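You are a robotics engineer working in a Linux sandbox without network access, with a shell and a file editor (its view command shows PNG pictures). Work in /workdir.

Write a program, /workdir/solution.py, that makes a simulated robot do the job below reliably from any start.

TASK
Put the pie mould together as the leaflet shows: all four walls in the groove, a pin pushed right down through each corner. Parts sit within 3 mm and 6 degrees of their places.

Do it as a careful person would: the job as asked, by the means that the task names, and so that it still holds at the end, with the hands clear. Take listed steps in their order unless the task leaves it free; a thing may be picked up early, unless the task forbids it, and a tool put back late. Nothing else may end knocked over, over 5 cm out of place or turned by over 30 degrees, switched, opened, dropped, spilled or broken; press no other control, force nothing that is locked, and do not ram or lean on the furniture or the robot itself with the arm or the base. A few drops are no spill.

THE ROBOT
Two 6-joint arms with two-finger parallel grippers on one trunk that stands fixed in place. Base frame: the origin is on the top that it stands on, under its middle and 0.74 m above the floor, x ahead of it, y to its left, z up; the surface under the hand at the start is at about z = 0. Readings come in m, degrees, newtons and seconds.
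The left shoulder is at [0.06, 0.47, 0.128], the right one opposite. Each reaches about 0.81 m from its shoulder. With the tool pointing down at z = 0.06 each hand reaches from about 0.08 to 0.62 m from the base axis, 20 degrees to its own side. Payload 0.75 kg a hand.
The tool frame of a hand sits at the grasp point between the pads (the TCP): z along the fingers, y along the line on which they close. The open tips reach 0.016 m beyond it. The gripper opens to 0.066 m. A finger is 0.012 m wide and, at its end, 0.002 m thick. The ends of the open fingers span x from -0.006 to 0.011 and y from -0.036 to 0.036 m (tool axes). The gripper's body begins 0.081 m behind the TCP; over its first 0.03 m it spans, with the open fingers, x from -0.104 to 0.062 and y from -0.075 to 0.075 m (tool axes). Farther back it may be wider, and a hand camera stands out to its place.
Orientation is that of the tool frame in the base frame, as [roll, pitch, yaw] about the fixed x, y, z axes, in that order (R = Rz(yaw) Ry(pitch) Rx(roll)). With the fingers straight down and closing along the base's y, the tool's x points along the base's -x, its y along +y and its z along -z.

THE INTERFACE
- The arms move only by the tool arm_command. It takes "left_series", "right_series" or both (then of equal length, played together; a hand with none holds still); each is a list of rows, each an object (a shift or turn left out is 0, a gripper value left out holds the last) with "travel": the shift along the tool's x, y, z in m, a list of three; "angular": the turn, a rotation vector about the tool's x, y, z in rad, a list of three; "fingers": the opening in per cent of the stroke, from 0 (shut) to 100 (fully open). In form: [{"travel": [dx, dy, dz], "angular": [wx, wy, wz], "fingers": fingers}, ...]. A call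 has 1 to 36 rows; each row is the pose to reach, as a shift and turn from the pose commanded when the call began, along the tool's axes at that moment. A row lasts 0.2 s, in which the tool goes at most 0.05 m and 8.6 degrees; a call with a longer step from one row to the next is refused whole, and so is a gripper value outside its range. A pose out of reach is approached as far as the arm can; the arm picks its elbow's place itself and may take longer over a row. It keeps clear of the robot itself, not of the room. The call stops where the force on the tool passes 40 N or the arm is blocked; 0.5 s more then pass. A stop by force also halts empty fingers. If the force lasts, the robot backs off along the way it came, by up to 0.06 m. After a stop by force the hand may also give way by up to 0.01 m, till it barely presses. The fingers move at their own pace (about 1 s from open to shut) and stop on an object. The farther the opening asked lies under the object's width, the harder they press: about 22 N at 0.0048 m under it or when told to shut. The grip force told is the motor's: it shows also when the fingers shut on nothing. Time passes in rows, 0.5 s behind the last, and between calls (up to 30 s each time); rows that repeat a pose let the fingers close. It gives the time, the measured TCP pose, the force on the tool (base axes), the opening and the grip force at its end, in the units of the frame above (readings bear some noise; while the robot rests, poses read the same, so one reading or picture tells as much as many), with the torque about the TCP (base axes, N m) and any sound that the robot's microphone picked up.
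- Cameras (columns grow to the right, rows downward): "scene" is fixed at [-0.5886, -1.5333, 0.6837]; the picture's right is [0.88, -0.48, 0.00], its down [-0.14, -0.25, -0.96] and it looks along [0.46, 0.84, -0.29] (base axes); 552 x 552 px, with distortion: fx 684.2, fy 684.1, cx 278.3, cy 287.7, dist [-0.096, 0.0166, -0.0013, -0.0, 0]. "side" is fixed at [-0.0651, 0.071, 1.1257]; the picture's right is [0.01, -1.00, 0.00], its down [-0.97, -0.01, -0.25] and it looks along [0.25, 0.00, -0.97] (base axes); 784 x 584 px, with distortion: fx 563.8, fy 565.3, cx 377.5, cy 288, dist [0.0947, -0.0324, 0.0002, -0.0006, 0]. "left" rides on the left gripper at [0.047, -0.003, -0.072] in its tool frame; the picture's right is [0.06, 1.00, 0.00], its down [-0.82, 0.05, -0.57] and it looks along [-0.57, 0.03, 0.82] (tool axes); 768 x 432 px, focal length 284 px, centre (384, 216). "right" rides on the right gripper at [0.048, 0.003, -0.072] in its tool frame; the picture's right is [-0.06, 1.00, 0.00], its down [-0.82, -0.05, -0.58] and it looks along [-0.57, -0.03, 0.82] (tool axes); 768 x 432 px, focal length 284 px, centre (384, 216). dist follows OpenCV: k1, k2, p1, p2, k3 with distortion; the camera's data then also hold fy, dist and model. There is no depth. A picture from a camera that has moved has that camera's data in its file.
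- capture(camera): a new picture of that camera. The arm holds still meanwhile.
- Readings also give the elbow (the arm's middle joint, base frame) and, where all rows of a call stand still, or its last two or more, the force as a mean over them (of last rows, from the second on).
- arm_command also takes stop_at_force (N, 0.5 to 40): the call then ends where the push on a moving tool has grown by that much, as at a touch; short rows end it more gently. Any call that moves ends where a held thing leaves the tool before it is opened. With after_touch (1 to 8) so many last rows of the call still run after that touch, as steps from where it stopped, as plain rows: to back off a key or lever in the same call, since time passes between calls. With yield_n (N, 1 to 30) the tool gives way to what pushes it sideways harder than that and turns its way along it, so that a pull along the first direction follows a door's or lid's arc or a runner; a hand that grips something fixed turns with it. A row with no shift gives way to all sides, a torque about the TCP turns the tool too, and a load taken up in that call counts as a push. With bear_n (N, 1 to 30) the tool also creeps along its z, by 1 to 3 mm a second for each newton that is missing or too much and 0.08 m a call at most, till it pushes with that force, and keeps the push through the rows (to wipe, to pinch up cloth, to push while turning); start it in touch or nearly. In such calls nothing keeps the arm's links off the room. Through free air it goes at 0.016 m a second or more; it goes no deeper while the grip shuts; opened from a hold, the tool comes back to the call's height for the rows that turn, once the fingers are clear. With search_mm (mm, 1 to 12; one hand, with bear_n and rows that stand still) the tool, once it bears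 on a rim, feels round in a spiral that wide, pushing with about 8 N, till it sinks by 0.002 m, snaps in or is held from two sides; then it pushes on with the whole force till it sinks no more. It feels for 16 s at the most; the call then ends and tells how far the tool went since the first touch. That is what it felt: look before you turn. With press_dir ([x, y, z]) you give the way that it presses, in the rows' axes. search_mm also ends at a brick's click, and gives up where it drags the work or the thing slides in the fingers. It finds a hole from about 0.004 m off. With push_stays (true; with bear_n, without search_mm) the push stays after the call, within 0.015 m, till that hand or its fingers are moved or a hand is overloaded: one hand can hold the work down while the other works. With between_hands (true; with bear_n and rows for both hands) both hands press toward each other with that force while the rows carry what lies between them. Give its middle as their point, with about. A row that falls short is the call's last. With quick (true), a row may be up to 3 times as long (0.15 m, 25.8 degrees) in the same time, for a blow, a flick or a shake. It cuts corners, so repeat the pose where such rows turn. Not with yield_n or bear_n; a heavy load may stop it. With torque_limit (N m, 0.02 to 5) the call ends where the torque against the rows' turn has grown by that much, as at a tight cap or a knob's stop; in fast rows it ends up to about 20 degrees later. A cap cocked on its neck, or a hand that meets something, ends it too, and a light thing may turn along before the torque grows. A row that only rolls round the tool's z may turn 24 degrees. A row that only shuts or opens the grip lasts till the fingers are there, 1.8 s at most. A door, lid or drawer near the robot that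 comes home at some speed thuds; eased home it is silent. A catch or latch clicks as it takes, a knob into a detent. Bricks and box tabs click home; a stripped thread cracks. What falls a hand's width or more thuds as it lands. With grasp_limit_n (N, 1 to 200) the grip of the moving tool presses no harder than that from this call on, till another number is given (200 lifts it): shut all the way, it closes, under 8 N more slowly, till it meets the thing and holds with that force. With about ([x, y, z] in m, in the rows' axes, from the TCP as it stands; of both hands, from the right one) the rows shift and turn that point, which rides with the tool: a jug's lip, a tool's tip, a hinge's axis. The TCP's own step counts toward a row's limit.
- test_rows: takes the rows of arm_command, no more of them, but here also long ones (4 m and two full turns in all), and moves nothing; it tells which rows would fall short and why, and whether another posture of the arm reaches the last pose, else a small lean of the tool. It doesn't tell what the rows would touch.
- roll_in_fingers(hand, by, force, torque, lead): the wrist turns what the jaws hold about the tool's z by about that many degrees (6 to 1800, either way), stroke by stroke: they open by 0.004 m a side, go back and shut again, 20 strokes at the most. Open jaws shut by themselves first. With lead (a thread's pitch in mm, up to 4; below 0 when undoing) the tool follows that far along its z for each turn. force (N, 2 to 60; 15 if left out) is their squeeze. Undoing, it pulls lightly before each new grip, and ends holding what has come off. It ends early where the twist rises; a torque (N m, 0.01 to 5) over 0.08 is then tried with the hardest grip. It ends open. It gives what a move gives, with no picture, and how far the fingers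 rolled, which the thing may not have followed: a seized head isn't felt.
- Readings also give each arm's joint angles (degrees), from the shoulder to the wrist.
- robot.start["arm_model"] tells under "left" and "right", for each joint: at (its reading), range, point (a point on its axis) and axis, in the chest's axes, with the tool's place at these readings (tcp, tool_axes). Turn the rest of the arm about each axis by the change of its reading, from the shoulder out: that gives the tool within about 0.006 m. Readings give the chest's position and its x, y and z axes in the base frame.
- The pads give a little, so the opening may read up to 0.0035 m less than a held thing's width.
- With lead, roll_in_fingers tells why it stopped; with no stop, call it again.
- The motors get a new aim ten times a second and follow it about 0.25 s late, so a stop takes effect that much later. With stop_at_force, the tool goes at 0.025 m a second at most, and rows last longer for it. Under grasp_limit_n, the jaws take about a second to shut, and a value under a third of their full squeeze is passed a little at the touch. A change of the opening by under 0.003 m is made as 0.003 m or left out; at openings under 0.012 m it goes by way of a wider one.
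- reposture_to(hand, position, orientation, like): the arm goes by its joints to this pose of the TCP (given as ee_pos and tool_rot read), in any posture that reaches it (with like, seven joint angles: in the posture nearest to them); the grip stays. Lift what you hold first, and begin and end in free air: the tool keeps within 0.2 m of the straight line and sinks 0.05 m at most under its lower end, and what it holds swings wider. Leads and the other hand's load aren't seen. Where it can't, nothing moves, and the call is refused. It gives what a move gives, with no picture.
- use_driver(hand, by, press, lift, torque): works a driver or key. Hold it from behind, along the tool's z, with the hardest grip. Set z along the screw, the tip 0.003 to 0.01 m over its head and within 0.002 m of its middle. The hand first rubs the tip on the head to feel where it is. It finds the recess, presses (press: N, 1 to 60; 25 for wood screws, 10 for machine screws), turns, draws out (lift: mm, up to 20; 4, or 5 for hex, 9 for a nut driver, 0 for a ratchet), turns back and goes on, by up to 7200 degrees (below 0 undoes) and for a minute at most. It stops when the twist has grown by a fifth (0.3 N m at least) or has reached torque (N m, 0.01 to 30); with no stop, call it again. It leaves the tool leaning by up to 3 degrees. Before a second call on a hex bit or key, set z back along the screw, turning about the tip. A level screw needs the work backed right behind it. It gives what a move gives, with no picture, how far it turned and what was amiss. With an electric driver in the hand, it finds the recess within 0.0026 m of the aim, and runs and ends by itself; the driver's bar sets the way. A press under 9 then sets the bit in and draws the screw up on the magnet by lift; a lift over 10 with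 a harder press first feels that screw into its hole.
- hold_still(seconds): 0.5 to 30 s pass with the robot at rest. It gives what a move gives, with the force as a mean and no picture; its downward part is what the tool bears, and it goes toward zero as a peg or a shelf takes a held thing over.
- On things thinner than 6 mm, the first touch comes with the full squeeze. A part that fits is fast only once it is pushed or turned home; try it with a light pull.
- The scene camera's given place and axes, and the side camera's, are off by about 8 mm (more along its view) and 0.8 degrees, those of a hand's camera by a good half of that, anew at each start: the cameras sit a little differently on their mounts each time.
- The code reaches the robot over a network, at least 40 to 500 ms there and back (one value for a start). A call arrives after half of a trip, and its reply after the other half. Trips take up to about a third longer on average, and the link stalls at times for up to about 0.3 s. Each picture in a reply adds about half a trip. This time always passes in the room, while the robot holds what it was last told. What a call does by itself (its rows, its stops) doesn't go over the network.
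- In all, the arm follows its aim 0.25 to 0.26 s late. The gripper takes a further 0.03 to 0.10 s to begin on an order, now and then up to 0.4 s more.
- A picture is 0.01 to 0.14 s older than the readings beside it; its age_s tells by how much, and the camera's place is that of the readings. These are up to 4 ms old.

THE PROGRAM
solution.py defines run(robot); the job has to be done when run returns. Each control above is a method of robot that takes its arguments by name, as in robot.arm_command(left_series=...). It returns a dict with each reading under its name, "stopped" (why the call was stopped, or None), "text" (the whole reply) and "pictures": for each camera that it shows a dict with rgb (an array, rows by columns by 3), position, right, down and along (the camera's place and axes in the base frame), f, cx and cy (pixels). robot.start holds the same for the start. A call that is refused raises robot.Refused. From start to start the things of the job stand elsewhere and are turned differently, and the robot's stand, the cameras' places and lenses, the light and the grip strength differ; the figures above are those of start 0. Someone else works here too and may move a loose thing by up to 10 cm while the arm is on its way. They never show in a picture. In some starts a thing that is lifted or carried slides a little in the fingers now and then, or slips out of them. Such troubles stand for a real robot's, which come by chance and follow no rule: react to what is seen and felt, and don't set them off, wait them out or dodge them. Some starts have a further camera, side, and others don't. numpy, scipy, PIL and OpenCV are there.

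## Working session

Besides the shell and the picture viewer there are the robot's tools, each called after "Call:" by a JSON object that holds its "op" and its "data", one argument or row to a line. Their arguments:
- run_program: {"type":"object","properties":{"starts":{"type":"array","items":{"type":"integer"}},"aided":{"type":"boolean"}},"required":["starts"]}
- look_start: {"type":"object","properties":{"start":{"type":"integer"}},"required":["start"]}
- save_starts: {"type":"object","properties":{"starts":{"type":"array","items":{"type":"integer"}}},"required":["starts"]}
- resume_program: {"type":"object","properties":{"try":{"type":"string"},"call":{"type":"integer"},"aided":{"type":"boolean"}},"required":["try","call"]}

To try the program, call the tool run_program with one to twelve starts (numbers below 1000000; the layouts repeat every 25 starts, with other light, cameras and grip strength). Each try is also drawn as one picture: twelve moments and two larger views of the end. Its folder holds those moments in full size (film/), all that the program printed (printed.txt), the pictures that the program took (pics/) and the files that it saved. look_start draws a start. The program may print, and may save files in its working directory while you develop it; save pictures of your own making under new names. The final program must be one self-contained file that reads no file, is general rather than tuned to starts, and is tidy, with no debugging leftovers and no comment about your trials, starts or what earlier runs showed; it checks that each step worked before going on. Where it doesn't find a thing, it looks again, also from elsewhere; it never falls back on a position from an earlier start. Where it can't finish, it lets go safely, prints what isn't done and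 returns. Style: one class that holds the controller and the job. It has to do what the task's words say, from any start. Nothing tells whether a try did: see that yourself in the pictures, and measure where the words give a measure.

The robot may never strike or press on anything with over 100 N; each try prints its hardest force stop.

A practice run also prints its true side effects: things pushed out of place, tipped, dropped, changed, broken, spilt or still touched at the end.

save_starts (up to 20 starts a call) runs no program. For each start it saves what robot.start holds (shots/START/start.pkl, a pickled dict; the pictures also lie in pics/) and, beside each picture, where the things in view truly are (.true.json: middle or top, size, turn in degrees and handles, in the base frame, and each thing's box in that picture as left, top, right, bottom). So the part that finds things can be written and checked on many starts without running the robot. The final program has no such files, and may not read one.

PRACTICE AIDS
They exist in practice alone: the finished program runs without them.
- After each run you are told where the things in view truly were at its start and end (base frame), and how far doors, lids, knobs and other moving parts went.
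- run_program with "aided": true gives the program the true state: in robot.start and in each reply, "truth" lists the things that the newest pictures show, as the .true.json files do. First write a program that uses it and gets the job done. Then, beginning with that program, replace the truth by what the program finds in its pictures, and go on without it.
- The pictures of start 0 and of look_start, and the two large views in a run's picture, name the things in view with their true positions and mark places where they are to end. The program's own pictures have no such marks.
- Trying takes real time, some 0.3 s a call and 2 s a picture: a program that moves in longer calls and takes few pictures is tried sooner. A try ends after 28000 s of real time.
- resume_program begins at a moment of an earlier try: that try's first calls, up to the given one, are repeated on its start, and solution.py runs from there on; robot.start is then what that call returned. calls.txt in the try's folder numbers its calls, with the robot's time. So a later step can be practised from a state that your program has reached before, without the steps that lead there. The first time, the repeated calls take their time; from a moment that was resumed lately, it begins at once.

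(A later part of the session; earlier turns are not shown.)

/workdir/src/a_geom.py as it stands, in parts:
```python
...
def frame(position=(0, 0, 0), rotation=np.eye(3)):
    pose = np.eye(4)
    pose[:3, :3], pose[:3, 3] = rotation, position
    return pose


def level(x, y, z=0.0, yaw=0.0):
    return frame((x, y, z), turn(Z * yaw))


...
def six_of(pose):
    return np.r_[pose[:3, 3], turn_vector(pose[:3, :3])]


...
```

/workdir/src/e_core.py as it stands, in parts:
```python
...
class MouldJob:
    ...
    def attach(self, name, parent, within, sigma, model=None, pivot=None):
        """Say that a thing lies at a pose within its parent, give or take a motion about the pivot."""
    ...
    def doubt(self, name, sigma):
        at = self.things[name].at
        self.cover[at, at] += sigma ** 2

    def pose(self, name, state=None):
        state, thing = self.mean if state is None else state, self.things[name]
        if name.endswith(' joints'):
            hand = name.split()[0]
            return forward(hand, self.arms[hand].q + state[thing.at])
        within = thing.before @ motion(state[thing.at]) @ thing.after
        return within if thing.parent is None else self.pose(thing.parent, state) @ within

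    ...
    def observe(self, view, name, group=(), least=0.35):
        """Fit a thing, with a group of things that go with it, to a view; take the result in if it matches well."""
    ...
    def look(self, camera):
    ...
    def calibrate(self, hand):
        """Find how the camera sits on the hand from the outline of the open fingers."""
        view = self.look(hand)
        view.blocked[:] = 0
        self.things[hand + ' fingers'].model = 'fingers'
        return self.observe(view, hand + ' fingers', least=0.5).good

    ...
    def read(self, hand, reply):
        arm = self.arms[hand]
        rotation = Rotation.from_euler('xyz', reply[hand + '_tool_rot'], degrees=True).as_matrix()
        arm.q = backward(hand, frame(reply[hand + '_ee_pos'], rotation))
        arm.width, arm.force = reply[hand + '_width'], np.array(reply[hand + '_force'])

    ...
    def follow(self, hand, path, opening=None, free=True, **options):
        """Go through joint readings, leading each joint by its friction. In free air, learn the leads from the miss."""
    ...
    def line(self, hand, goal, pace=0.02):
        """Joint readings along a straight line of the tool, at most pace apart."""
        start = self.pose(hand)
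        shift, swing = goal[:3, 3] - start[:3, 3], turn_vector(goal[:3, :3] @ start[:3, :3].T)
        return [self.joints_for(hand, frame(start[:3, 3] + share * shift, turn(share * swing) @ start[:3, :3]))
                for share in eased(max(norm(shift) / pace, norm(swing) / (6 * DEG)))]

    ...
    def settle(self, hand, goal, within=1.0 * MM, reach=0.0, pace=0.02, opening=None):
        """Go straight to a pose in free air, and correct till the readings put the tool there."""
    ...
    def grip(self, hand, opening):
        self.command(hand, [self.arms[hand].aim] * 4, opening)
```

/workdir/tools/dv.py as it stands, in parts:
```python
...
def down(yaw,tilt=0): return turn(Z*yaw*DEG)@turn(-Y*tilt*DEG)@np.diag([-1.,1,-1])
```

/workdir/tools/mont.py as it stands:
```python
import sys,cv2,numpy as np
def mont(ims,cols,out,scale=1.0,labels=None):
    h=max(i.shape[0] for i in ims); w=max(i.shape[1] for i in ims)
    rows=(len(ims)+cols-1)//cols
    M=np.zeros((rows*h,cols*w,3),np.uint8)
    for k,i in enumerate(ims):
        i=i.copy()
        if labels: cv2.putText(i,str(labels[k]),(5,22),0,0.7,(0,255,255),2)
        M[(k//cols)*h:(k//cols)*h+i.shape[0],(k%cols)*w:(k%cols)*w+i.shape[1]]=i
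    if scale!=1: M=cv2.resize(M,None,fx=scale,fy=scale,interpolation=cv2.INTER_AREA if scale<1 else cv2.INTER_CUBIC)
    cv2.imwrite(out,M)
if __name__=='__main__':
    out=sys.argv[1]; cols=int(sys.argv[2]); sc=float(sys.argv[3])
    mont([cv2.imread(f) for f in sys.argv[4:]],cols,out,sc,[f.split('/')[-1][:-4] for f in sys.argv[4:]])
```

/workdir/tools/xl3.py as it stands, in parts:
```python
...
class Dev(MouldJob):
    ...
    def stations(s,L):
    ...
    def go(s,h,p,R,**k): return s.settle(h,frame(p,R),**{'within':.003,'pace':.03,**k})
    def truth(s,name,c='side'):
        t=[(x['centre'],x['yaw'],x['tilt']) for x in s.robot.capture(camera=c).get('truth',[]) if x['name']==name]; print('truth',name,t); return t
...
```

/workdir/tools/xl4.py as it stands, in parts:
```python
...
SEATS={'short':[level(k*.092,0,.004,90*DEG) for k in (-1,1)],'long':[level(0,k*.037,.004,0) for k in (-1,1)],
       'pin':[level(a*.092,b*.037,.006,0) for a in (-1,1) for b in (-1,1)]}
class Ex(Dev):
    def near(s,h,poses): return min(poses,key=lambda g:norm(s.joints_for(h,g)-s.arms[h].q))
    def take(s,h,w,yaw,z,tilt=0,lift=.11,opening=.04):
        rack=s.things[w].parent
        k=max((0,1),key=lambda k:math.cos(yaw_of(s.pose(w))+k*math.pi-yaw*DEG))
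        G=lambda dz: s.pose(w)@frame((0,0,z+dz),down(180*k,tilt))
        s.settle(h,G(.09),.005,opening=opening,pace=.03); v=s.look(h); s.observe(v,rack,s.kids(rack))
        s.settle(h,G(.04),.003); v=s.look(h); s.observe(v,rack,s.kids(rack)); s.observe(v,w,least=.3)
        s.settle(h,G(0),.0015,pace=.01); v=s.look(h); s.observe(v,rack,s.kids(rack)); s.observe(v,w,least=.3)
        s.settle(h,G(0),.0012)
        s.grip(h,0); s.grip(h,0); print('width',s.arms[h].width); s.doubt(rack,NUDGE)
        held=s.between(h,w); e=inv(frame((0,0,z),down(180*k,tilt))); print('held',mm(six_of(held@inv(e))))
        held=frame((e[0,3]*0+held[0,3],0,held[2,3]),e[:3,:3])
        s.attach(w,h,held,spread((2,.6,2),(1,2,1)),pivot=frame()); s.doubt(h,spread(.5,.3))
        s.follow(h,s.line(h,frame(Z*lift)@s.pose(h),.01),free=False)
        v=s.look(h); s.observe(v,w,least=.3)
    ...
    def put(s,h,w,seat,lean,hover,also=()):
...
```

```bash
cd /workdir; cat runs/014_start0/printed.txt | cut -c1-150 | tail -45; tail -22 runs/014_start0/calls.txt | cut -c1-300
```

```text
  o1 l left fingers m 0.74 n 118 |x| 1.6 d [-9.58  1.03  7.33  0.15 -0.18  0.09] sd [0.1  0.08 0.17 0.2  0.25 0.19] 0.3s
  o2 r right fingers m 0.76 n 118 |x| 1.4 d [ 6.67  0.37 -7.9  -0.35 -0.01 -0.15] sd [0.06 0.06 0.11 0.15 0.17 0.11] 0.2s
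base [159.  19.   0.   0.   0.  88.]
    f r 18 err [ 0.3 -1.2 -1.2 -0.6 -0.3 -0.2] dq [ 0.49  0.04  0.2  -0.66 -0.12  0.76] [2.6 1.6 0.9] 0.0661 
    f r 13 err [ 3.4 -4.9 -8.9 -1.3 -0.   0.3] dq [-0.38  0.61  0.79 -0.3  -0.14 -0.65] [-1.  -3.8 -1.8] 0.0661 
    f r 3 err [-0.8 -0.2 -0.6 -0.3 -0.1 -0.1] dq [ 0.19  0.2  -0.19 -0.16  0.26  0.3 ] [ 0.3  0.9 -1.2] 0.0661 
  o3 r base m 0.70 n 293 |x| 1.7 d [-1.61 14.38  8.53  3.29 -1.36 -0.17] sd [0.13 0.07 0.27 0.4  0.21 0.07] 0.5s
    f r 10 err [-0.   1.8  0.3  0.  -0.1  0.4] dq [ 0.09  0.28 -0.49 -0.07  0.16 -0.26] [0.2 0.4 0.5] 0.0661 
  o4 r base m 0.65 n 247 |x| 1.3 d [ 0.89  0.36 -0.84  0.81 -0.4   0.12] sd [0.12 0.07 0.29 0.4  0.2  0.09] 0.5s
    f r 10 err [ 2.1  1.1 -0.4  0.4  0.1 -0.4] dq [-0.33 -0.03  0.14  0.24 -0.46  0.02] [-0.6 -3.5  0.6] 0.0661 
    f r 3 err [ 0.4  0.8  0.1 -0.1  0.  -0.2] dq [-0.03  0.24 -0.44 -0.    0.28  0.14] [-1.6 -3.4 -1.1] 0.0661 
  o5 r base m 0.70 n 115 |x| 1.6 d [ 0.64  0.7   1.76  0.49  0.61 -0.04] sd [0.29 0.07 0.11 0.21 0.29 0.06] 0.3s
    f r 4 err [ 3.6  0.2  2.1  0.3 -0.1 -0.5] dq [-0.37 -0.28  0.06 -0.04 -0.11  0.16] [1.1 0.2 0.7] 0.0661 
    f r 3 err [ 0.8 -0.7 -0.  -0.1 -0.2 -0.1] dq [-0.01 -0.03  0.05 -0.2   0.06  0.15] [ 0.5 -0.6  0.4] 0.0661 
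    f r 7 err [ 0.4 -0.2  1.3 -0.1 -0.1  0. ] dq [ 0.03 -0.04 -0.21 -0.16  0.33  0.08] [ 0.3 -0.6  8. ] 0.0657 
force [0.2 0.3 8.4] [162.27  15.98  28.41   2.32 179.87  -0.04]
    f r 8 err [-3.8 11.   1.2  2.  -0.4  0.4] dq [ 0.69 -0.08 -0.06  0.17 -1.91  0.1 ] [-0.3  4.1  6.6] 0.0652 
truth mould base [([0.159, 0.019, 0.007], 88.0, 0)]
    f r 7 err [ 5.4 -5.5 -1.2 -1.   0.  -0.6] dq [-0.66  0.09  0.05 -0.22  0.78  0.08] [ 0.2 -0.9 -1.1] 0.0661 
  o6 r base m 0.59 n 236 |x| 1.6 d [-3.72 -3.2   0.28  0.98  0.3   0.42] sd [0.24 0.08 0.15 0.31 0.25 0.09] 0.3s
base [161.23  17.25   0.     0.     0.    88.26]
    f r 5 err [ 0.4 -7.5 -2.5 -1.2  1.1 -0.7] dq [-0.67  0.04  0.51  0.76  0.87 -0.11] [ 0.  -1.4  0.9] 0.0301 
    f r 3 err [-4.1 -0.4 -1.7 -0.   0.9 -0. ] dq [-0.05  0.11  0.22  0.92 -0.05 -0.26] [ 0.2 -0.3 -1.8] 0.0301 
    f r 3 err [ 0.6  2.   1.2  0.3 -0.1  0. ] dq [-0.01  0.07 -0.36 -0.   -0.01 -0.05] [ 1.2  1.2 -0.6] 0.0301 
  o7 r base m 0.75 n 104 |x| 1.3 d [ 0.48  1.32  0.03 -0.3  -0.08 -0.01] sd [0.34 0.07 0.11 0.22 0.35 0.06] 0.4s
    f r 4 err [ 0.3  3.6  1.1  0.6  0.  -0.1] dq [-0.01  0.09 -0.38  0.15 -0.26 -0.02] [0.4 1.2 1.3] 0.0301 
    f r 3 err [-0.3 -1.1 -1.1 -0.2 -0.1 -0.1] dq [ 0.09 -0.01  0.23 -0.16 -0.09  0.25] [ 1.1  4.5 -0.5] 0.0301 
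    f r 7 err [ 6.5 -1.   2.   0.2  0.  -0.3] dq [-0.79 -0.29  0.1   0.08 -0.01 -0.52] [-0.8  0.9  0.2] 0.0301 
force [ 0.9 -2.2 11. ] [167.31  16.26  28.62   3.06 179.92   0.46]
    f r 15 err [-5.2 15.4  0.9  2.9 -0.1  0.2] dq [ 0.71 -0.06  0.08  0.99 -2.78 -0.11] [-2.2  6.2  9.9] 0.0293 
truth mould base [([0.164, 0.011, 0.007], 88.0, 0)]
    f r 7 err [14.1 -7.2 -2.7 -0.8 -0.4 -1.8] dq [-1.49  0.09  0.3  -0.7   0.23  0.46] [ 0.2 -1.  -1.3] 0.0301 
  o8 r base m 0.66 n 166 |x| 0.9 d [-3.88 -1.71 -0.95 -0.06  0.17  0.5 ] sd [0.26 0.16 0.64 0.34 0.39 0.13] 0.3s
base [164.99   8.78  -0.     0.     0.    88.23]
    f r 8 err [ 5.2 -5.1 -1.8 -0.5 -0.3 -0.3] dq [-0.52 -0.25  0.77 -0.39 -0.1  -0.09] [-0.8 -3.1 -0.2] 0.0 
    f r 3 err [ 2.  -0.7 -1.5 -0.1 -0.5  0.3] dq [ 0.04  0.01  0.26 -0.5  -0.31 -0.15] [-0.4 -3.7 -0.2] 0.0 
  o9 r base m 0.73 n 121 |x| 1.3 d [1.63 0.69 0.71 0.18 0.17 0.05] sd [0.19 0.07 0.09 0.2  0.18 0.06] 0.3s
    f r 4 err [-1.  -0.  -0.3  0.1  0.   0.1] dq [ 0.09 -0.14  0.32  0.05 -0.31 -0.06] [-0.4  0.2  0.6] 0.0 
    f r 7 err [-0.4  0.5  1.5  0.  -0.   0.1] dq [ 0.07 -0.08 -0.17 -0.02  0.2   0.03] [-0.6 -0.1  7.3] 0.0 
force [-1.3 -0.9  3.4] [164.06  10.31  28.48   2.94 179.95   0.04]
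    f r 19 err [-6.1 12.2 -0.2  1.9 -0.3  0.4] dq [ 1.05  0.13 -0.11  0.42 -1.93  0.28] [-1.1  5.7  4.4] 0.0 
truth mould base [([0.177, 0.001, 0.007], 84.0, 0)]
    f r 7 err [12.2  0.8  5.6  0.5 -0.2 -1.4] dq [-1.35  0.1  -1.22 -0.08  0.57  0.07] [-0.1  0.1 -1. ] 0.0 
  o10 r base m 0.68 n 179 |x| 0.6 d [-2.   -1.2  -0.72 -0.11  0.12  0.15] sd [0.25 0.13 0.57 0.34 0.37 0.12] 0.3s
base [177.6   -0.23  -0.     0.     0.    84.07]
20 29.4 s arm_command
21 30.6 s arm_command
22 31.7 s arm_command
23 31.8 s capture
24 33.5 s arm_command
25 34.7 s arm_command
26 36.7 s arm_command
27 38.3 s arm_command
28 41.9 s arm_command
29 41.9 s capture
30 44.0 s arm_command
31 44.0 s capture
32 46.6 s arm_command
33 47.8 s arm_command
34 47.8 s capture
35 49.6 s arm_command
36 51.5 s arm_command
37 53.1 s arm_command
38 57.5 s arm_command
39 57.5 s capture
40 59.6 s arm_command
41 59.6 s capture
```

```bash
cd /workdir
python - <<'E'
p='tools/xl4.py'; t=open(p).read()
t=t.replace("lift=.11,opening=.04):","lift=.11,opening=.04,off=0):")
t=t.replace("G=lambda dz: s.pose(w)@frame((0,0,z+dz),down(180*k,tilt))","G=lambda dz: s.pose(w)@frame((off*(2*k-1),0,z+dz),down(180*k,tilt))")
t=t.replace("e=inv(frame((0,0,z),down(180*k,tilt)))","e=inv(frame((off*(2*k-1),0,z),down(180*k,tilt)))")
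open(p,'w').write(t)
E
cat > solution.py <<'E'
import sys; sys.path.insert(0,'/workdir/tools')
from xl4 import *
def run(robot):
    s=Ex(robot); h='right'
    for k in HANDS: s.calibrate(k)
    s.stations(0); print('base',mm(six_of(s.pose('base'))))
    s.go(h,[.25,-.33,.2],down(90))
    s.go(h,[.16,-.03,.17],down(90)); v=s.look(h); s.observe(v,'base')
    G=lambda z: s.pose('base')@frame((-.0,-.0375-.006,z),down(0))
    s.settle(h,G(.08),.003,opening=.010); v=s.look(h); s.observe(v,'base')
    s.settle(h,G(.04),.001); v=s.look(h); s.observe(v,'base'); s.settle(h,G(.038),.001)
    s.follow(h,s.line(h,G(.006+.015),.003),free=False); print('REL',mm(six_of(inv(G(.021))@s.pose(h))))
    v=s.look(h); s.observe(v,'base')
    s.grip(h,0); s.grip(h,0); print('width',s.arms[h].width); s.doubt('base',NUDGE); v=s.look(h); s.observe(v,'base')
    tgt=level(.185,-.05,0,55*DEG)
    g=tgt@inv(s.pose('base'))@s.pose(h)
    s.follow(h,s.line(h,g,.004),free=False); t=s.truth('mould base')[0]
    s.attach('base',None,level(*t[0][:2],0,t[1]*DEG),STATION_ERROR*.2); v=s.look(h); s.observe(v,'base')
    s.grip(h,.01)
    s.follow(h,s.line(h,frame(Z*.09)@s.pose(h),.01),free=False); v=s.look(h); s.observe(v,'base'); print('base',mm(six_of(s.pose('base'))))
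E
```

```text
(no output)
```

Call:
{"op": "run_program", "data": {
  "starts": [0],
  "aided": true
}}

```text
start 0: the program ran to its end; ended at 37 s after 26 calls; force stops 0; side effects: none; picture: runs/015_start0/film.png
truly, at the start (base frame, m): mould base middle [0.159, 0.019, 0.007], turned 88.0 degrees; short mould wall middle [0.26, -0.29, 0.052], turned -61.0 degrees; long mould wall middle [0.132, 0.275, 0.052], turned -81.0 degrees; short mould wall middle [0.312, -0.261, 0.052], turned -61.0 degrees; long mould wall middle [0.191, 0.285, 0.052], turned -81.0 degrees; corner pin middle [0.042, -0.1, 0.058], turned -95.0 degrees; corner pin middle [0.035, -0.145, 0.058], turned -95.0 degrees; corner pin middle [0.031, -0.19, 0.058], turned -95.0 degrees; corner pin middle [0.027, -0.237, 0.058], turned -95.0 degrees; narrow rack middle [0.286, -0.276, 0.015], turned -61.0 degrees; wide rack middle [0.161, 0.28, 0.015], turned -81.0 degrees; leaflet middle [0.491, -0.119, 0.133], turned -94.0 degrees
truly, at the end (base frame, m): mould base middle [0.184, -0.044, 0.007], turned 55.0 degrees; short mould wall middle [0.26, -0.29, 0.052], turned -61.0 degrees; long mould wall middle [0.132, 0.275, 0.052], turned -81.0 degrees; short mould wall middle [0.312, -0.261, 0.052], turned -61.0 degrees; long mould wall middle [0.191, 0.285, 0.052], turned -81.0 degrees; corner pin middle [0.042, -0.1, 0.058], turned -95.0 degrees; corner pin middle [0.035, -0.145, 0.058], turned -95.0 degrees; corner pin middle [0.031, -0.19, 0.058], turned -95.0 degrees; corner pin middle [0.027, -0.237, 0.058], turned -95.0 degrees; pin block middle [0.034, -0.169, 0.018], turned -95.0 degrees; narrow rack middle [0.286, -0.276, 0.015], turned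 -61.0 degrees; leaflet middle [0.491, -0.119, 0.133], turned -94.0 degrees; wide rack middle [0.161, 0.28, 0.015], turned -81.0 degrees
7.9  -0.35 -0.01 -0.15] sd [0.06 0.06 0.11 0.15 0.17 0.11] 0.2s
base [159.  19.   0.   0.   0.  88.]
    f r 18 err [ 0.3 -1.2 -1.2 -0.6 -0.3 -0.2] dq [ 0.49  0.04  0.2  -0.66 -0.12  0.76] [2.6 1.6 0.9] 0.0661 
    f r 13 err [ 3.4 -4.9 -8.9 -1.3 -0.   0.3] dq [-0.38  0.61  0.79 -0.3  -0.14 -0.65] [-1.  -3.8 -1.8] 0.0661 
    f r 3 err [-0.8 -0.2 -0.6 -0.3 -0.1 -0.1] dq [ 0.19  0.2  -0.19 -0.16  0.26  0.3 ] [ 0.3  0.9 -1.2] 0.0661 
  o3 r base m 0.70 n 293 |x| 1.7 d [-1.61 14.38  8.53  3.29 -1.36 -0.17] sd [0.13 0.07 0.27 0.4  0.21 0.07] 0.4s
    f r 8 err [ 0.   0.8  0.  -0.2 -0.1 -0.2] dq [ 0.1   0.33 -0.57 -0.16  0.39  0.33] [-1.3 -4.1 -0.9] 0.0103 
  o4 r base m 0.71 n 123 |x| 1.1 d [ 0.06 -0.59  0.77  0.59  0.21 -0.04] sd [0.63 0.07 0.22 0.36 0.3  0.09] 0.4s
    f r 4 err [ 1.2  0.7 -1.1  0.3 -0.1 -0.2] dq [-0.09 -0.03  0.28 -0.01 -0.56  0.07] [-0.1  0.3  1.8] 0.0103 
    f r 3 err [ 0.2  1.  -0.4  0.   0.3  0. ] dq [-0.13  0.31 -0.45  0.27  0.23 -0.23] [-2.2 -3.3 -0.8] 0.0103 
    f r 3 err [ 0.1 -0.2 -1.2 -0.2  0.3  0. ] dq [-0.14  0.32 -0.33  0.22  0.29 -0.22] [ 1.3  4.6 -0.3] 0.0103 
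    f r 3 err [-0.4 -0.7 -0.1 -0.1 -0.1  0.1] dq [ 0.1  -0.07  0.13 -0.15  0.01  0.03] [ 1.9  2.7 -1.6] 0.0103 
  o5 r base m 0.72 n 103 |x| 0.7 d [ 0.38  0.37 -0.04  0.31  0.05  0.03] sd [0.7  0.06 0.15 0.26 0.24 0.07] 0.5s
    f r 3 err [ 1.  -0.3 -2.3 -0.2 -0.  -0.1] dq [-0.09  0.3  -0.08 -0.06 -0.06  0.01] [-1.1 -2.6  0.1] 0.0103 
    f r 3 err [ 0.2  0.2 -0.5  0.1 -0.   0. ] dq [-0.04 -0.04  0.17  0.04 -0.25 -0.08] [ 1.7  2.8 -1.5] 0.0103 
    f r 8 err [-0.8  1.7  2.6  0.4  0.   0.4] dq [ 0.07 -0.19 -0.16  0.15  0.06 -0.34] [0.2 0.1 0.9] 0.0103 
REL [-1.3   0.76 -2.5  -0.08 -0.33 -0.35]
  o6 r base m 0.69 n 95 |x| 1.0 d [ 0.27  0.53 -0.17  0.12 -0.07 -0.  ] sd [0.67 0.05 0.12 0.21 0.2  0.06] 0.6s
width 0.0059
  o7 r base m 0.72 n 84 |x| 0.7 d [ 0.35 -0.76  0.09  0.05  0.02  0.08] sd [0.69 0.05 0.11 0.17 0.17 0.07] 0.4s
    f r 25 err [ 0.4  1.4  0.1  0.  -0.1 -0. ] dq [ 0.06  0.18 -0.33 -0.08  0.08  0.11] [ 1.7  4.6 -4. ] 0.0059 
truth mould base [([0.184, -0.044, 0.007], 55.0, 0)]
  o8 r base m 0.73 n 82 |x| 0.9 d [-2.39 -3.41 -0.22  0.26  0.33  0.36] sd [0.98 0.05 0.14 0.26 0.26 0.06] 0.5s
    f r 12 err [-0.6 -0.9  0.4  0.4  0.1 -0.3] dq [-0.14 -0.52  0.71  0.28 -0.53  0.02] [ 0.6 -0.2 -1.4] 0.0097 
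  o9 r base m 0.71 n 156 |x| 1.0 d [-0.74 -1.36  0.1  -0.52  0.11 -0.16] sd [0.65 0.09 0.33 0.3  0.3  0.11] 0.3s
base [184.52 -46.44  -0.     0.     0.    55.1 ]
```

```bash
cd /workdir; cat runs/015_start0/printed.txt | cut -c1-150 | tail -30|head -14; cd tools;  python mont.py /tmp/m.png 2 0.62 ../runs/015_start0/o00[5678].jpg
```

```text
  o1 l left fingers m 0.74 n 118 |x| 1.6 d [-9.58  1.03  7.33  0.15 -0.18  0.09] sd [0.1  0.08 0.17 0.2  0.25 0.19] 0.2s
  o2 r right fingers m 0.76 n 118 |x| 1.4 d [ 6.67  0.37 -7.9  -0.35 -0.01 -0.15] sd [0.06 0.06 0.11 0.15 0.17 0.11] 0.2s
base [159.  19.   0.   0.   0.  88.]
    f r 18 err [ 0.3 -1.2 -1.2 -0.6 -0.3 -0.2] dq [ 0.49  0.04  0.2  -0.66 -0.12  0.76] [2.6 1.6 0.9] 0.0661 
    f r 13 err [ 3.4 -4.9 -8.9 -1.3 -0.   0.3] dq [-0.38  0.61  0.79 -0.3  -0.14 -0.65] [-1.  -3.8 -1.8] 0.0661 
    f r 3 err [-0.8 -0.2 -0.6 -0.3 -0.1 -0.1] dq [ 0.19  0.2  -0.19 -0.16  0.26  0.3 ] [ 0.3  0.9 -1.2] 0.0661 
  o3 r base m 0.70 n 293 |x| 1.7 d [-1.61 14.38  8.53  3.29 -1.36 -0.17] sd [0.13 0.07 0.27 0.4  0.21 0.07] 0.4s
    f r 8 err [ 0.   0.8  0.  -0.2 -0.1 -0.2] dq [ 0.1   0.33 -0.57 -0.16  0.39  0.33] [-1.3 -4.1 -0.9] 0.0103 
  o4 r base m 0.71 n 123 |x| 1.1 d [ 0.06 -0.59  0.77  0.59  0.21 -0.04] sd [0.63 0.07 0.22 0.36 0.3  0.09] 0.4s
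    f r 4 err [ 1.2  0.7 -1.1  0.3 -0.1 -0.2] dq [-0.09 -0.03  0.28 -0.01 -0.56  0.07] [-0.1  0.3  1.8] 0.0103 
    f r 3 err [ 0.2  1.  -0.4  0.   0.3  0. ] dq [-0.13  0.31 -0.45  0.27  0.23 -0.23] [-2.2 -3.3 -0.8] 0.0103 
    f r 3 err [ 0.1 -0.2 -1.2 -0.2  0.3  0. ] dq [-0.14  0.32 -0.33  0.22  0.29 -0.22] [ 1.3  4.6 -0.3] 0.0103 
    f r 3 err [-0.4 -0.7 -0.1 -0.1 -0.1  0.1] dq [ 0.1  -0.07  0.13 -0.15  0.01  0.03] [ 1.9  2.7 -1.6] 0.0103 
  o5 r base m 0.72 n 103 |x| 0.7 d [ 0.38  0.37 -0.04  0.31  0.05  0.03] sd [0.7  0.06 0.15 0.26 0.24 0.07] 0.5s
```

View /tmp/m.png

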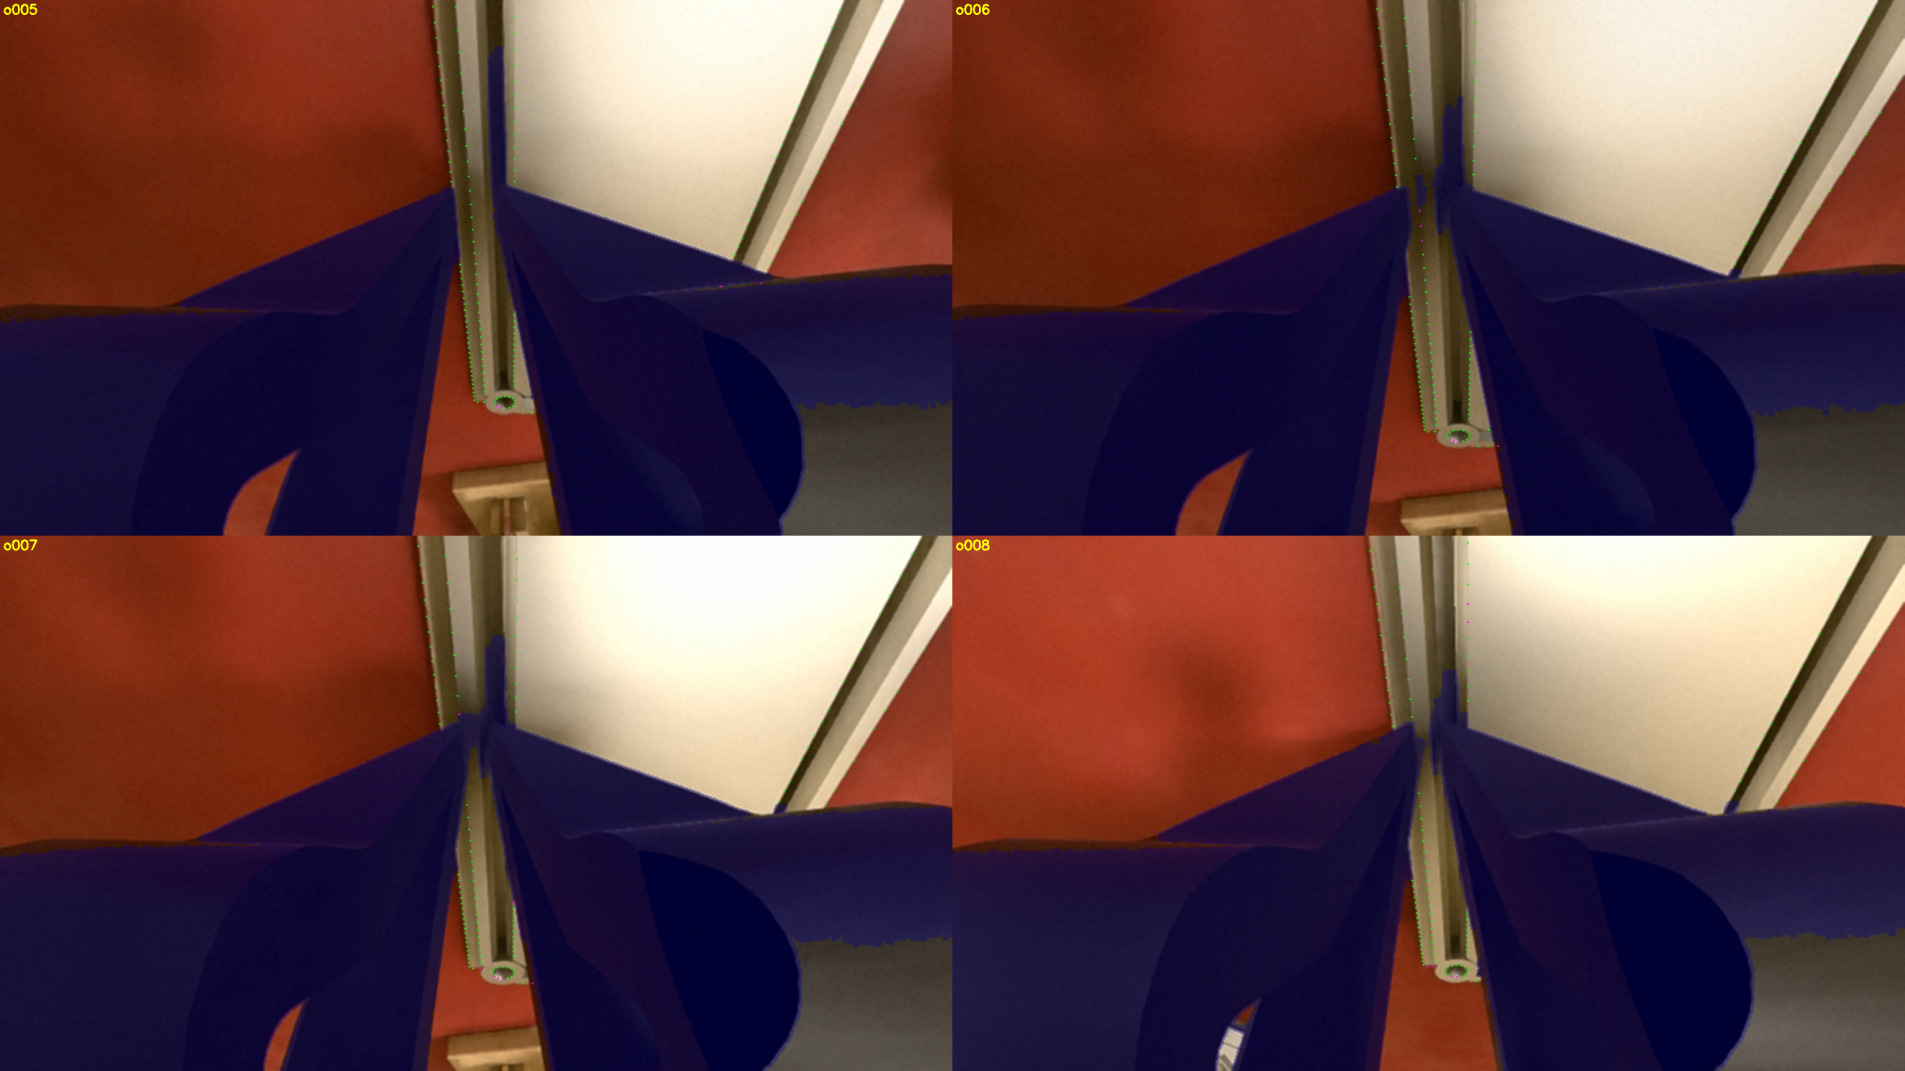

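```bash
cd /workdir
cat > solution.py <<'E'
import sys; sys.path.insert(0,'/workdir/tools')
from xl4 import *
def run(robot):
    s=Ex(robot); h='right'
    for k in HANDS: s.calibrate(k)
    s.stations(0); print('base',mm(six_of(s.pose('base'))))
    s.go(h,[.25,-.33,.2],down(90))
    s.go(h,[.16,-.03,.17],down(90)); v=s.look(h); s.observe(v,'base')
    G=lambda z: s.pose('base')@frame((-.0,-.0375-.006,z),down(0))
    s.settle(h,G(.08),.003,opening=.010); v=s.look(h); s.observe(v,'base')
    s.settle(h,G(.04),.001); v=s.look(h); s.observe(v,'base'); s.settle(h,G(.038),.001)
    s.follow(h,s.line(h,G(.006+.015),.003),free=False); print('REL',mm(six_of(inv(G(.021))@s.pose(h))))
    s.grip(h,0); s.grip(h,0); print('width',s.arms[h].width); s.doubt('base',NUDGE); v=s.look(h); s.observe(v,'base')
    tgt=level(.185,-.05,0,55*DEG)
    g=tgt@inv(s.pose('base'))@s.pose(h)
    s.follow(h,s.line(h,g,.004),free=False)
    s.attach('base',None,tgt,STATION_ERROR*.3)
    s.grip(h,.01)
    s.follow(h,s.line(h,frame(Z*.14)@s.pose(h),.01),free=False); v=s.look(h); s.observe(v,'base'); print('base',mm(six_of(s.pose('base'))))
    seats=sorted(SEATS['short'],key=lambda t:-(s.pose('base')@t)[1,3])
    for w,seat in zip(('short 1','short 0'),seats):
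        s.go(h,[.25,-.33,.2],down(90))
        s.take(h,w,120,.078)
        s.go(h,[.2,-.15,.19],down(130))
        out=1 if seat[0,3]>0 else -1
        s.put(h,w,seat,4*out,(.05,.018))
        s.go(h,[.2,-.15,.19],down(90))
    s.go(h,[.25,-.33,.2],down(90)); s.truth('short mould wall')
    h='left'
    seats=sorted(SEATS['long'],key=lambda t:-(s.pose('base')@t)[0,3])
    for w,seat in zip(('long 1','long 0'),seats):
        s.go(h,[.2,.28,.2],down(-90))
        s.take(h,w,-90,.078,lift=.10,off=.05); s.truth('long mould wall')
        s.go(h,[.17,.1,.19],down(-125))
        s.put(h,w,seat,0,(.085,.055),also=('short 0','short 1'))
    s.go(h,[.2,.28,.2],down(-90)); s.truth('short mould wall'); s.truth('long mould wall')
    print('.\n'*500)
E
cat > tools/log.sh <<'E'
# log.sh RUN : printed.txt without the quiet moves
grep -v '^\.$' /workdir/runs/$1*/printed.txt | cut -c1-${2:-150} | awk '!/^    f/ || /\] \[ *-?[0-9.]+ +-?[0-9.]+ +-?([4-9]|[1-9][0-9])\.[0-9 ]*\]/'
E
```

```text
(no output)
```

Call:
{"op": "run_program", "data": {
  "starts": [0],
  "aided": true
}}

```text
start 0: the program ran to its end; ended at 276 s after 189 calls; force stops 0; side effects: none; picture: runs/016_start0/film.png
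truly, at the start (base frame, m): mould base middle [0.159, 0.019, 0.007], turned 88.0 degrees; short mould wall middle [0.26, -0.29, 0.052], turned -61.0 degrees; long mould wall middle [0.132, 0.275, 0.052], turned -81.0 degrees; short mould wall middle [0.312, -0.261, 0.052], turned -61.0 degrees; long mould wall middle [0.191, 0.285, 0.052], turned -81.0 degrees; corner pin middle [0.042, -0.1, 0.058], turned -95.0 degrees; corner pin middle [0.035, -0.145, 0.058], turned -95.0 degrees; corner pin middle [0.031, -0.19, 0.058], turned -95.0 degrees; corner pin middle [0.027, -0.237, 0.058], turned -95.0 degrees; narrow rack middle [0.286, -0.276, 0.015], turned -61.0 degrees; wide rack middle [0.161, 0.28, 0.015], turned -81.0 degrees; leaflet middle [0.491, -0.119, 0.133], turned -94.0 degrees
truly, at the end (base frame, m): mould base middle [0.183, -0.045, 0.007], turned 54.0 degrees; short mould wall middle [0.238, 0.033, 0.044], turned -36.0 degrees; long mould wall middle [0.211, -0.065, 0.044], turned -126.0 degrees; short mould wall middle [0.126, -0.122, 0.044], turned -36.0 degrees; long mould wall middle [0.153, -0.023, 0.044], turned -126.0 degrees; corner pin middle [0.042, -0.1, 0.058], turned -95.0 degrees; corner pin middle [0.035, -0.145, 0.058], turned -95.0 degrees; corner pin middle [0.031, -0.19, 0.058], turned -95.0 degrees; corner pin middle [0.027, -0.237, 0.058], turned -95.0 degrees; wide rack middle [0.16, 0.28, 0.015], turned -81.0 degrees; narrow rack middle [0.284, -0.277, 0.015], turned -61.0 degrees; pin block middle [0.034, -0.169, 0.018], turned -95.0 degrees; leaflet middle [0.491, -0.119, 0.133], turned -94.0 degrees
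 0.2] dq [ 0.24 -0.39 -0.19 -0.07  0.42  0.11] [-0.5 -1.8  9.1] 0.0025 
  o40 l base m 0.72 n 95 |x| 0.6 d [ 0.48 -1.17 -0.17  0.08  0.11  0.14] sd [0.08 0.17 0.41 0.56 0.34 0.12] 0.3s
  o40 l short 0 m 0.40 n 23 |x| 0.5 d [-0.09 -0.03 -0.24  0.06 -0.15 -0.  ] sd [0.41 0.43 0.4  0.39 0.52 0.25] 0.1s
  o40 l short 1 m 0.13 n 70 |x| 0.3 d [-0.11  0.06 -0.09  0.05  0.06  0.03] sd [0.41 0.34 0.68 0.25 0.53 0.2 ] 0.1s
  o40 l long 0 m 0.60 n 144 |x| 0.5 d [-0.02 -0.22 -0.1  -0.18 -0.   -0.13] sd [0.69 0.8  0.66 0.58 0.38 0.07] 0.2s
REL long 0 [ 0.85 -0.06  1.27  0.14  0.09 -0.08]
    f l 7 err [ 0.2 -1.9  0.3 -0.3 -0.1 -0.3] dq [-0.05  0.07 -0.15  0.03 -0.22  0.21] [-0.6 -0.2 -1.5] 0.0304 
  o41 l base m 0.71 n 158 |x| 0.5 d [-0.32  0.46  0.11  0.16  0.16 -0.02] sd [0.09 0.1  0.34 0.43 0.23 0.09] 0.4s
  o41 l long 0 m 0.62 n 152 |x| 0.4 d [ 0.13 -0.19 -0.22  0.28  0.1  -0.08] sd [0.59 0.86 0.64 0.62 0.35 0.08] 0.2s
REL long 0 [ 0.72  0.12  1.09 -0.12  0.01 -0.15]
    f l 6 err [ 0.1  1.  -0.1 -0.   0.  -0. ] dq [ 0.07 -0.2   0.34 -0.06 -0.13  0.12] [ 0.1  0.  -0.8] 0.0304 
    f l 11 err [-0.6 -2.6  4.  -1.  -0.1  0. ] dq [ 0.11 -0.58 -0.3  -0.51 -0.03  0.12] [-0.4 -0.7  0.9] 0.0304 
    f l 3 err [-0.4  0.1 -0.4 -0.2 -0.   0.1] dq [ 0.03 -0.22  0.25 -0.09 -0.2  -0.06] [0.9 0.1 0.7] 0.0304 
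truth short mould wall [([0.238, 0.033, 0.044], -36.0, 6), ([0.126, -0.122, 0.044], -36.0, 6)]
truth long mould wall [([0.211, -0.065, 0.044], -126.0, 3), ([0.153, -0.023, 0.044], -126.0, 0)]
.
.
.
.
.
.
.
.
.
.
.
.
.
.
.
.
.
.
.
.
.
.
.
.
.
.
.
.
.
.
.
.
.
.
.
.
.
.
.
.
.
.
.
.
.
.
.
.
.
.
.
.
.
.
.
.
.
.
.
.
.
.
.
.
.
.
.
.
.
.
.
.
.
.
.
.
.
.
.
.
.
.
.
.
.
.
.
.
.
.
.
.
.
.
.
.
.
.
.
.
.
.
.
.
.
.
.
.
.
.
.
.
.
.
.
.
.
.
.
.
.
.
.
.
.
.
.
.
.
.
.
.
.
.
.
.
.
.
.
.
.
.
.
.
.
.
.
.
.
.
.
.
.
.
.
.
.
.
.
.
.
.
.
.
.
.
.
.
.
.
.
.
.
.
.
.
.
.
.
.
.
.
.
.
.
.
.
.
.
.
.
.
.
.
.
.
.
.
.
.
.
.
.
.
.
.
.
.
.
.
.
.
.
.
.
.
.
.
.
.
.
.
.
.
.
.
.
.
.
.
.
.
.
.
.
.
.
.
.
.
.
.
.
.
.
.
.
.
.
.
.
.
.
.
.
.
.
.
.
.
.
.
.
.
.
.
.
.
.
.
.
.
.
.
.
.
.
.
.
.
.
.
.
.
.
.
.
.
.
.
.
.
.
.
.
.
.
.
.
.
.
.
.
.
.
.
.
.
.
.
.
.
.
.
.
.
.
.
.
.
.
.
.
.
.
.
.
.
.
.
.
.
.
.
.
.
.
.
.
.
.
.
.
.
.
.
.
.
.
.
.
.
.
.
.
.
.
.
.
.
.
.
.
.
.
.
.
.
.
.
.
.
.
.
.
.
.
.
.
.
.
.
.
.
.
.
.
.
.
.
.
.
.
.
.
.
.
.
.
.
.
.
.
.
.
.
.
.
.
.
.
.
.
.
.
.
.
.
.
.
.
.
.
.
.
.
.
.
.
.
.
.
.
.
.
.
.
.
.
.
.
.
.
.
.
.
.
.
.
.
.
.
.
.
.
.
.
.
.
.
.
.
.
.
.
.
.
.
.
.
.
.
.
.
.
.
.
.
.
.
.
.
.
.
.
.
.
.
.
.
.
.
.
.
.
.
.
.
.
.
```

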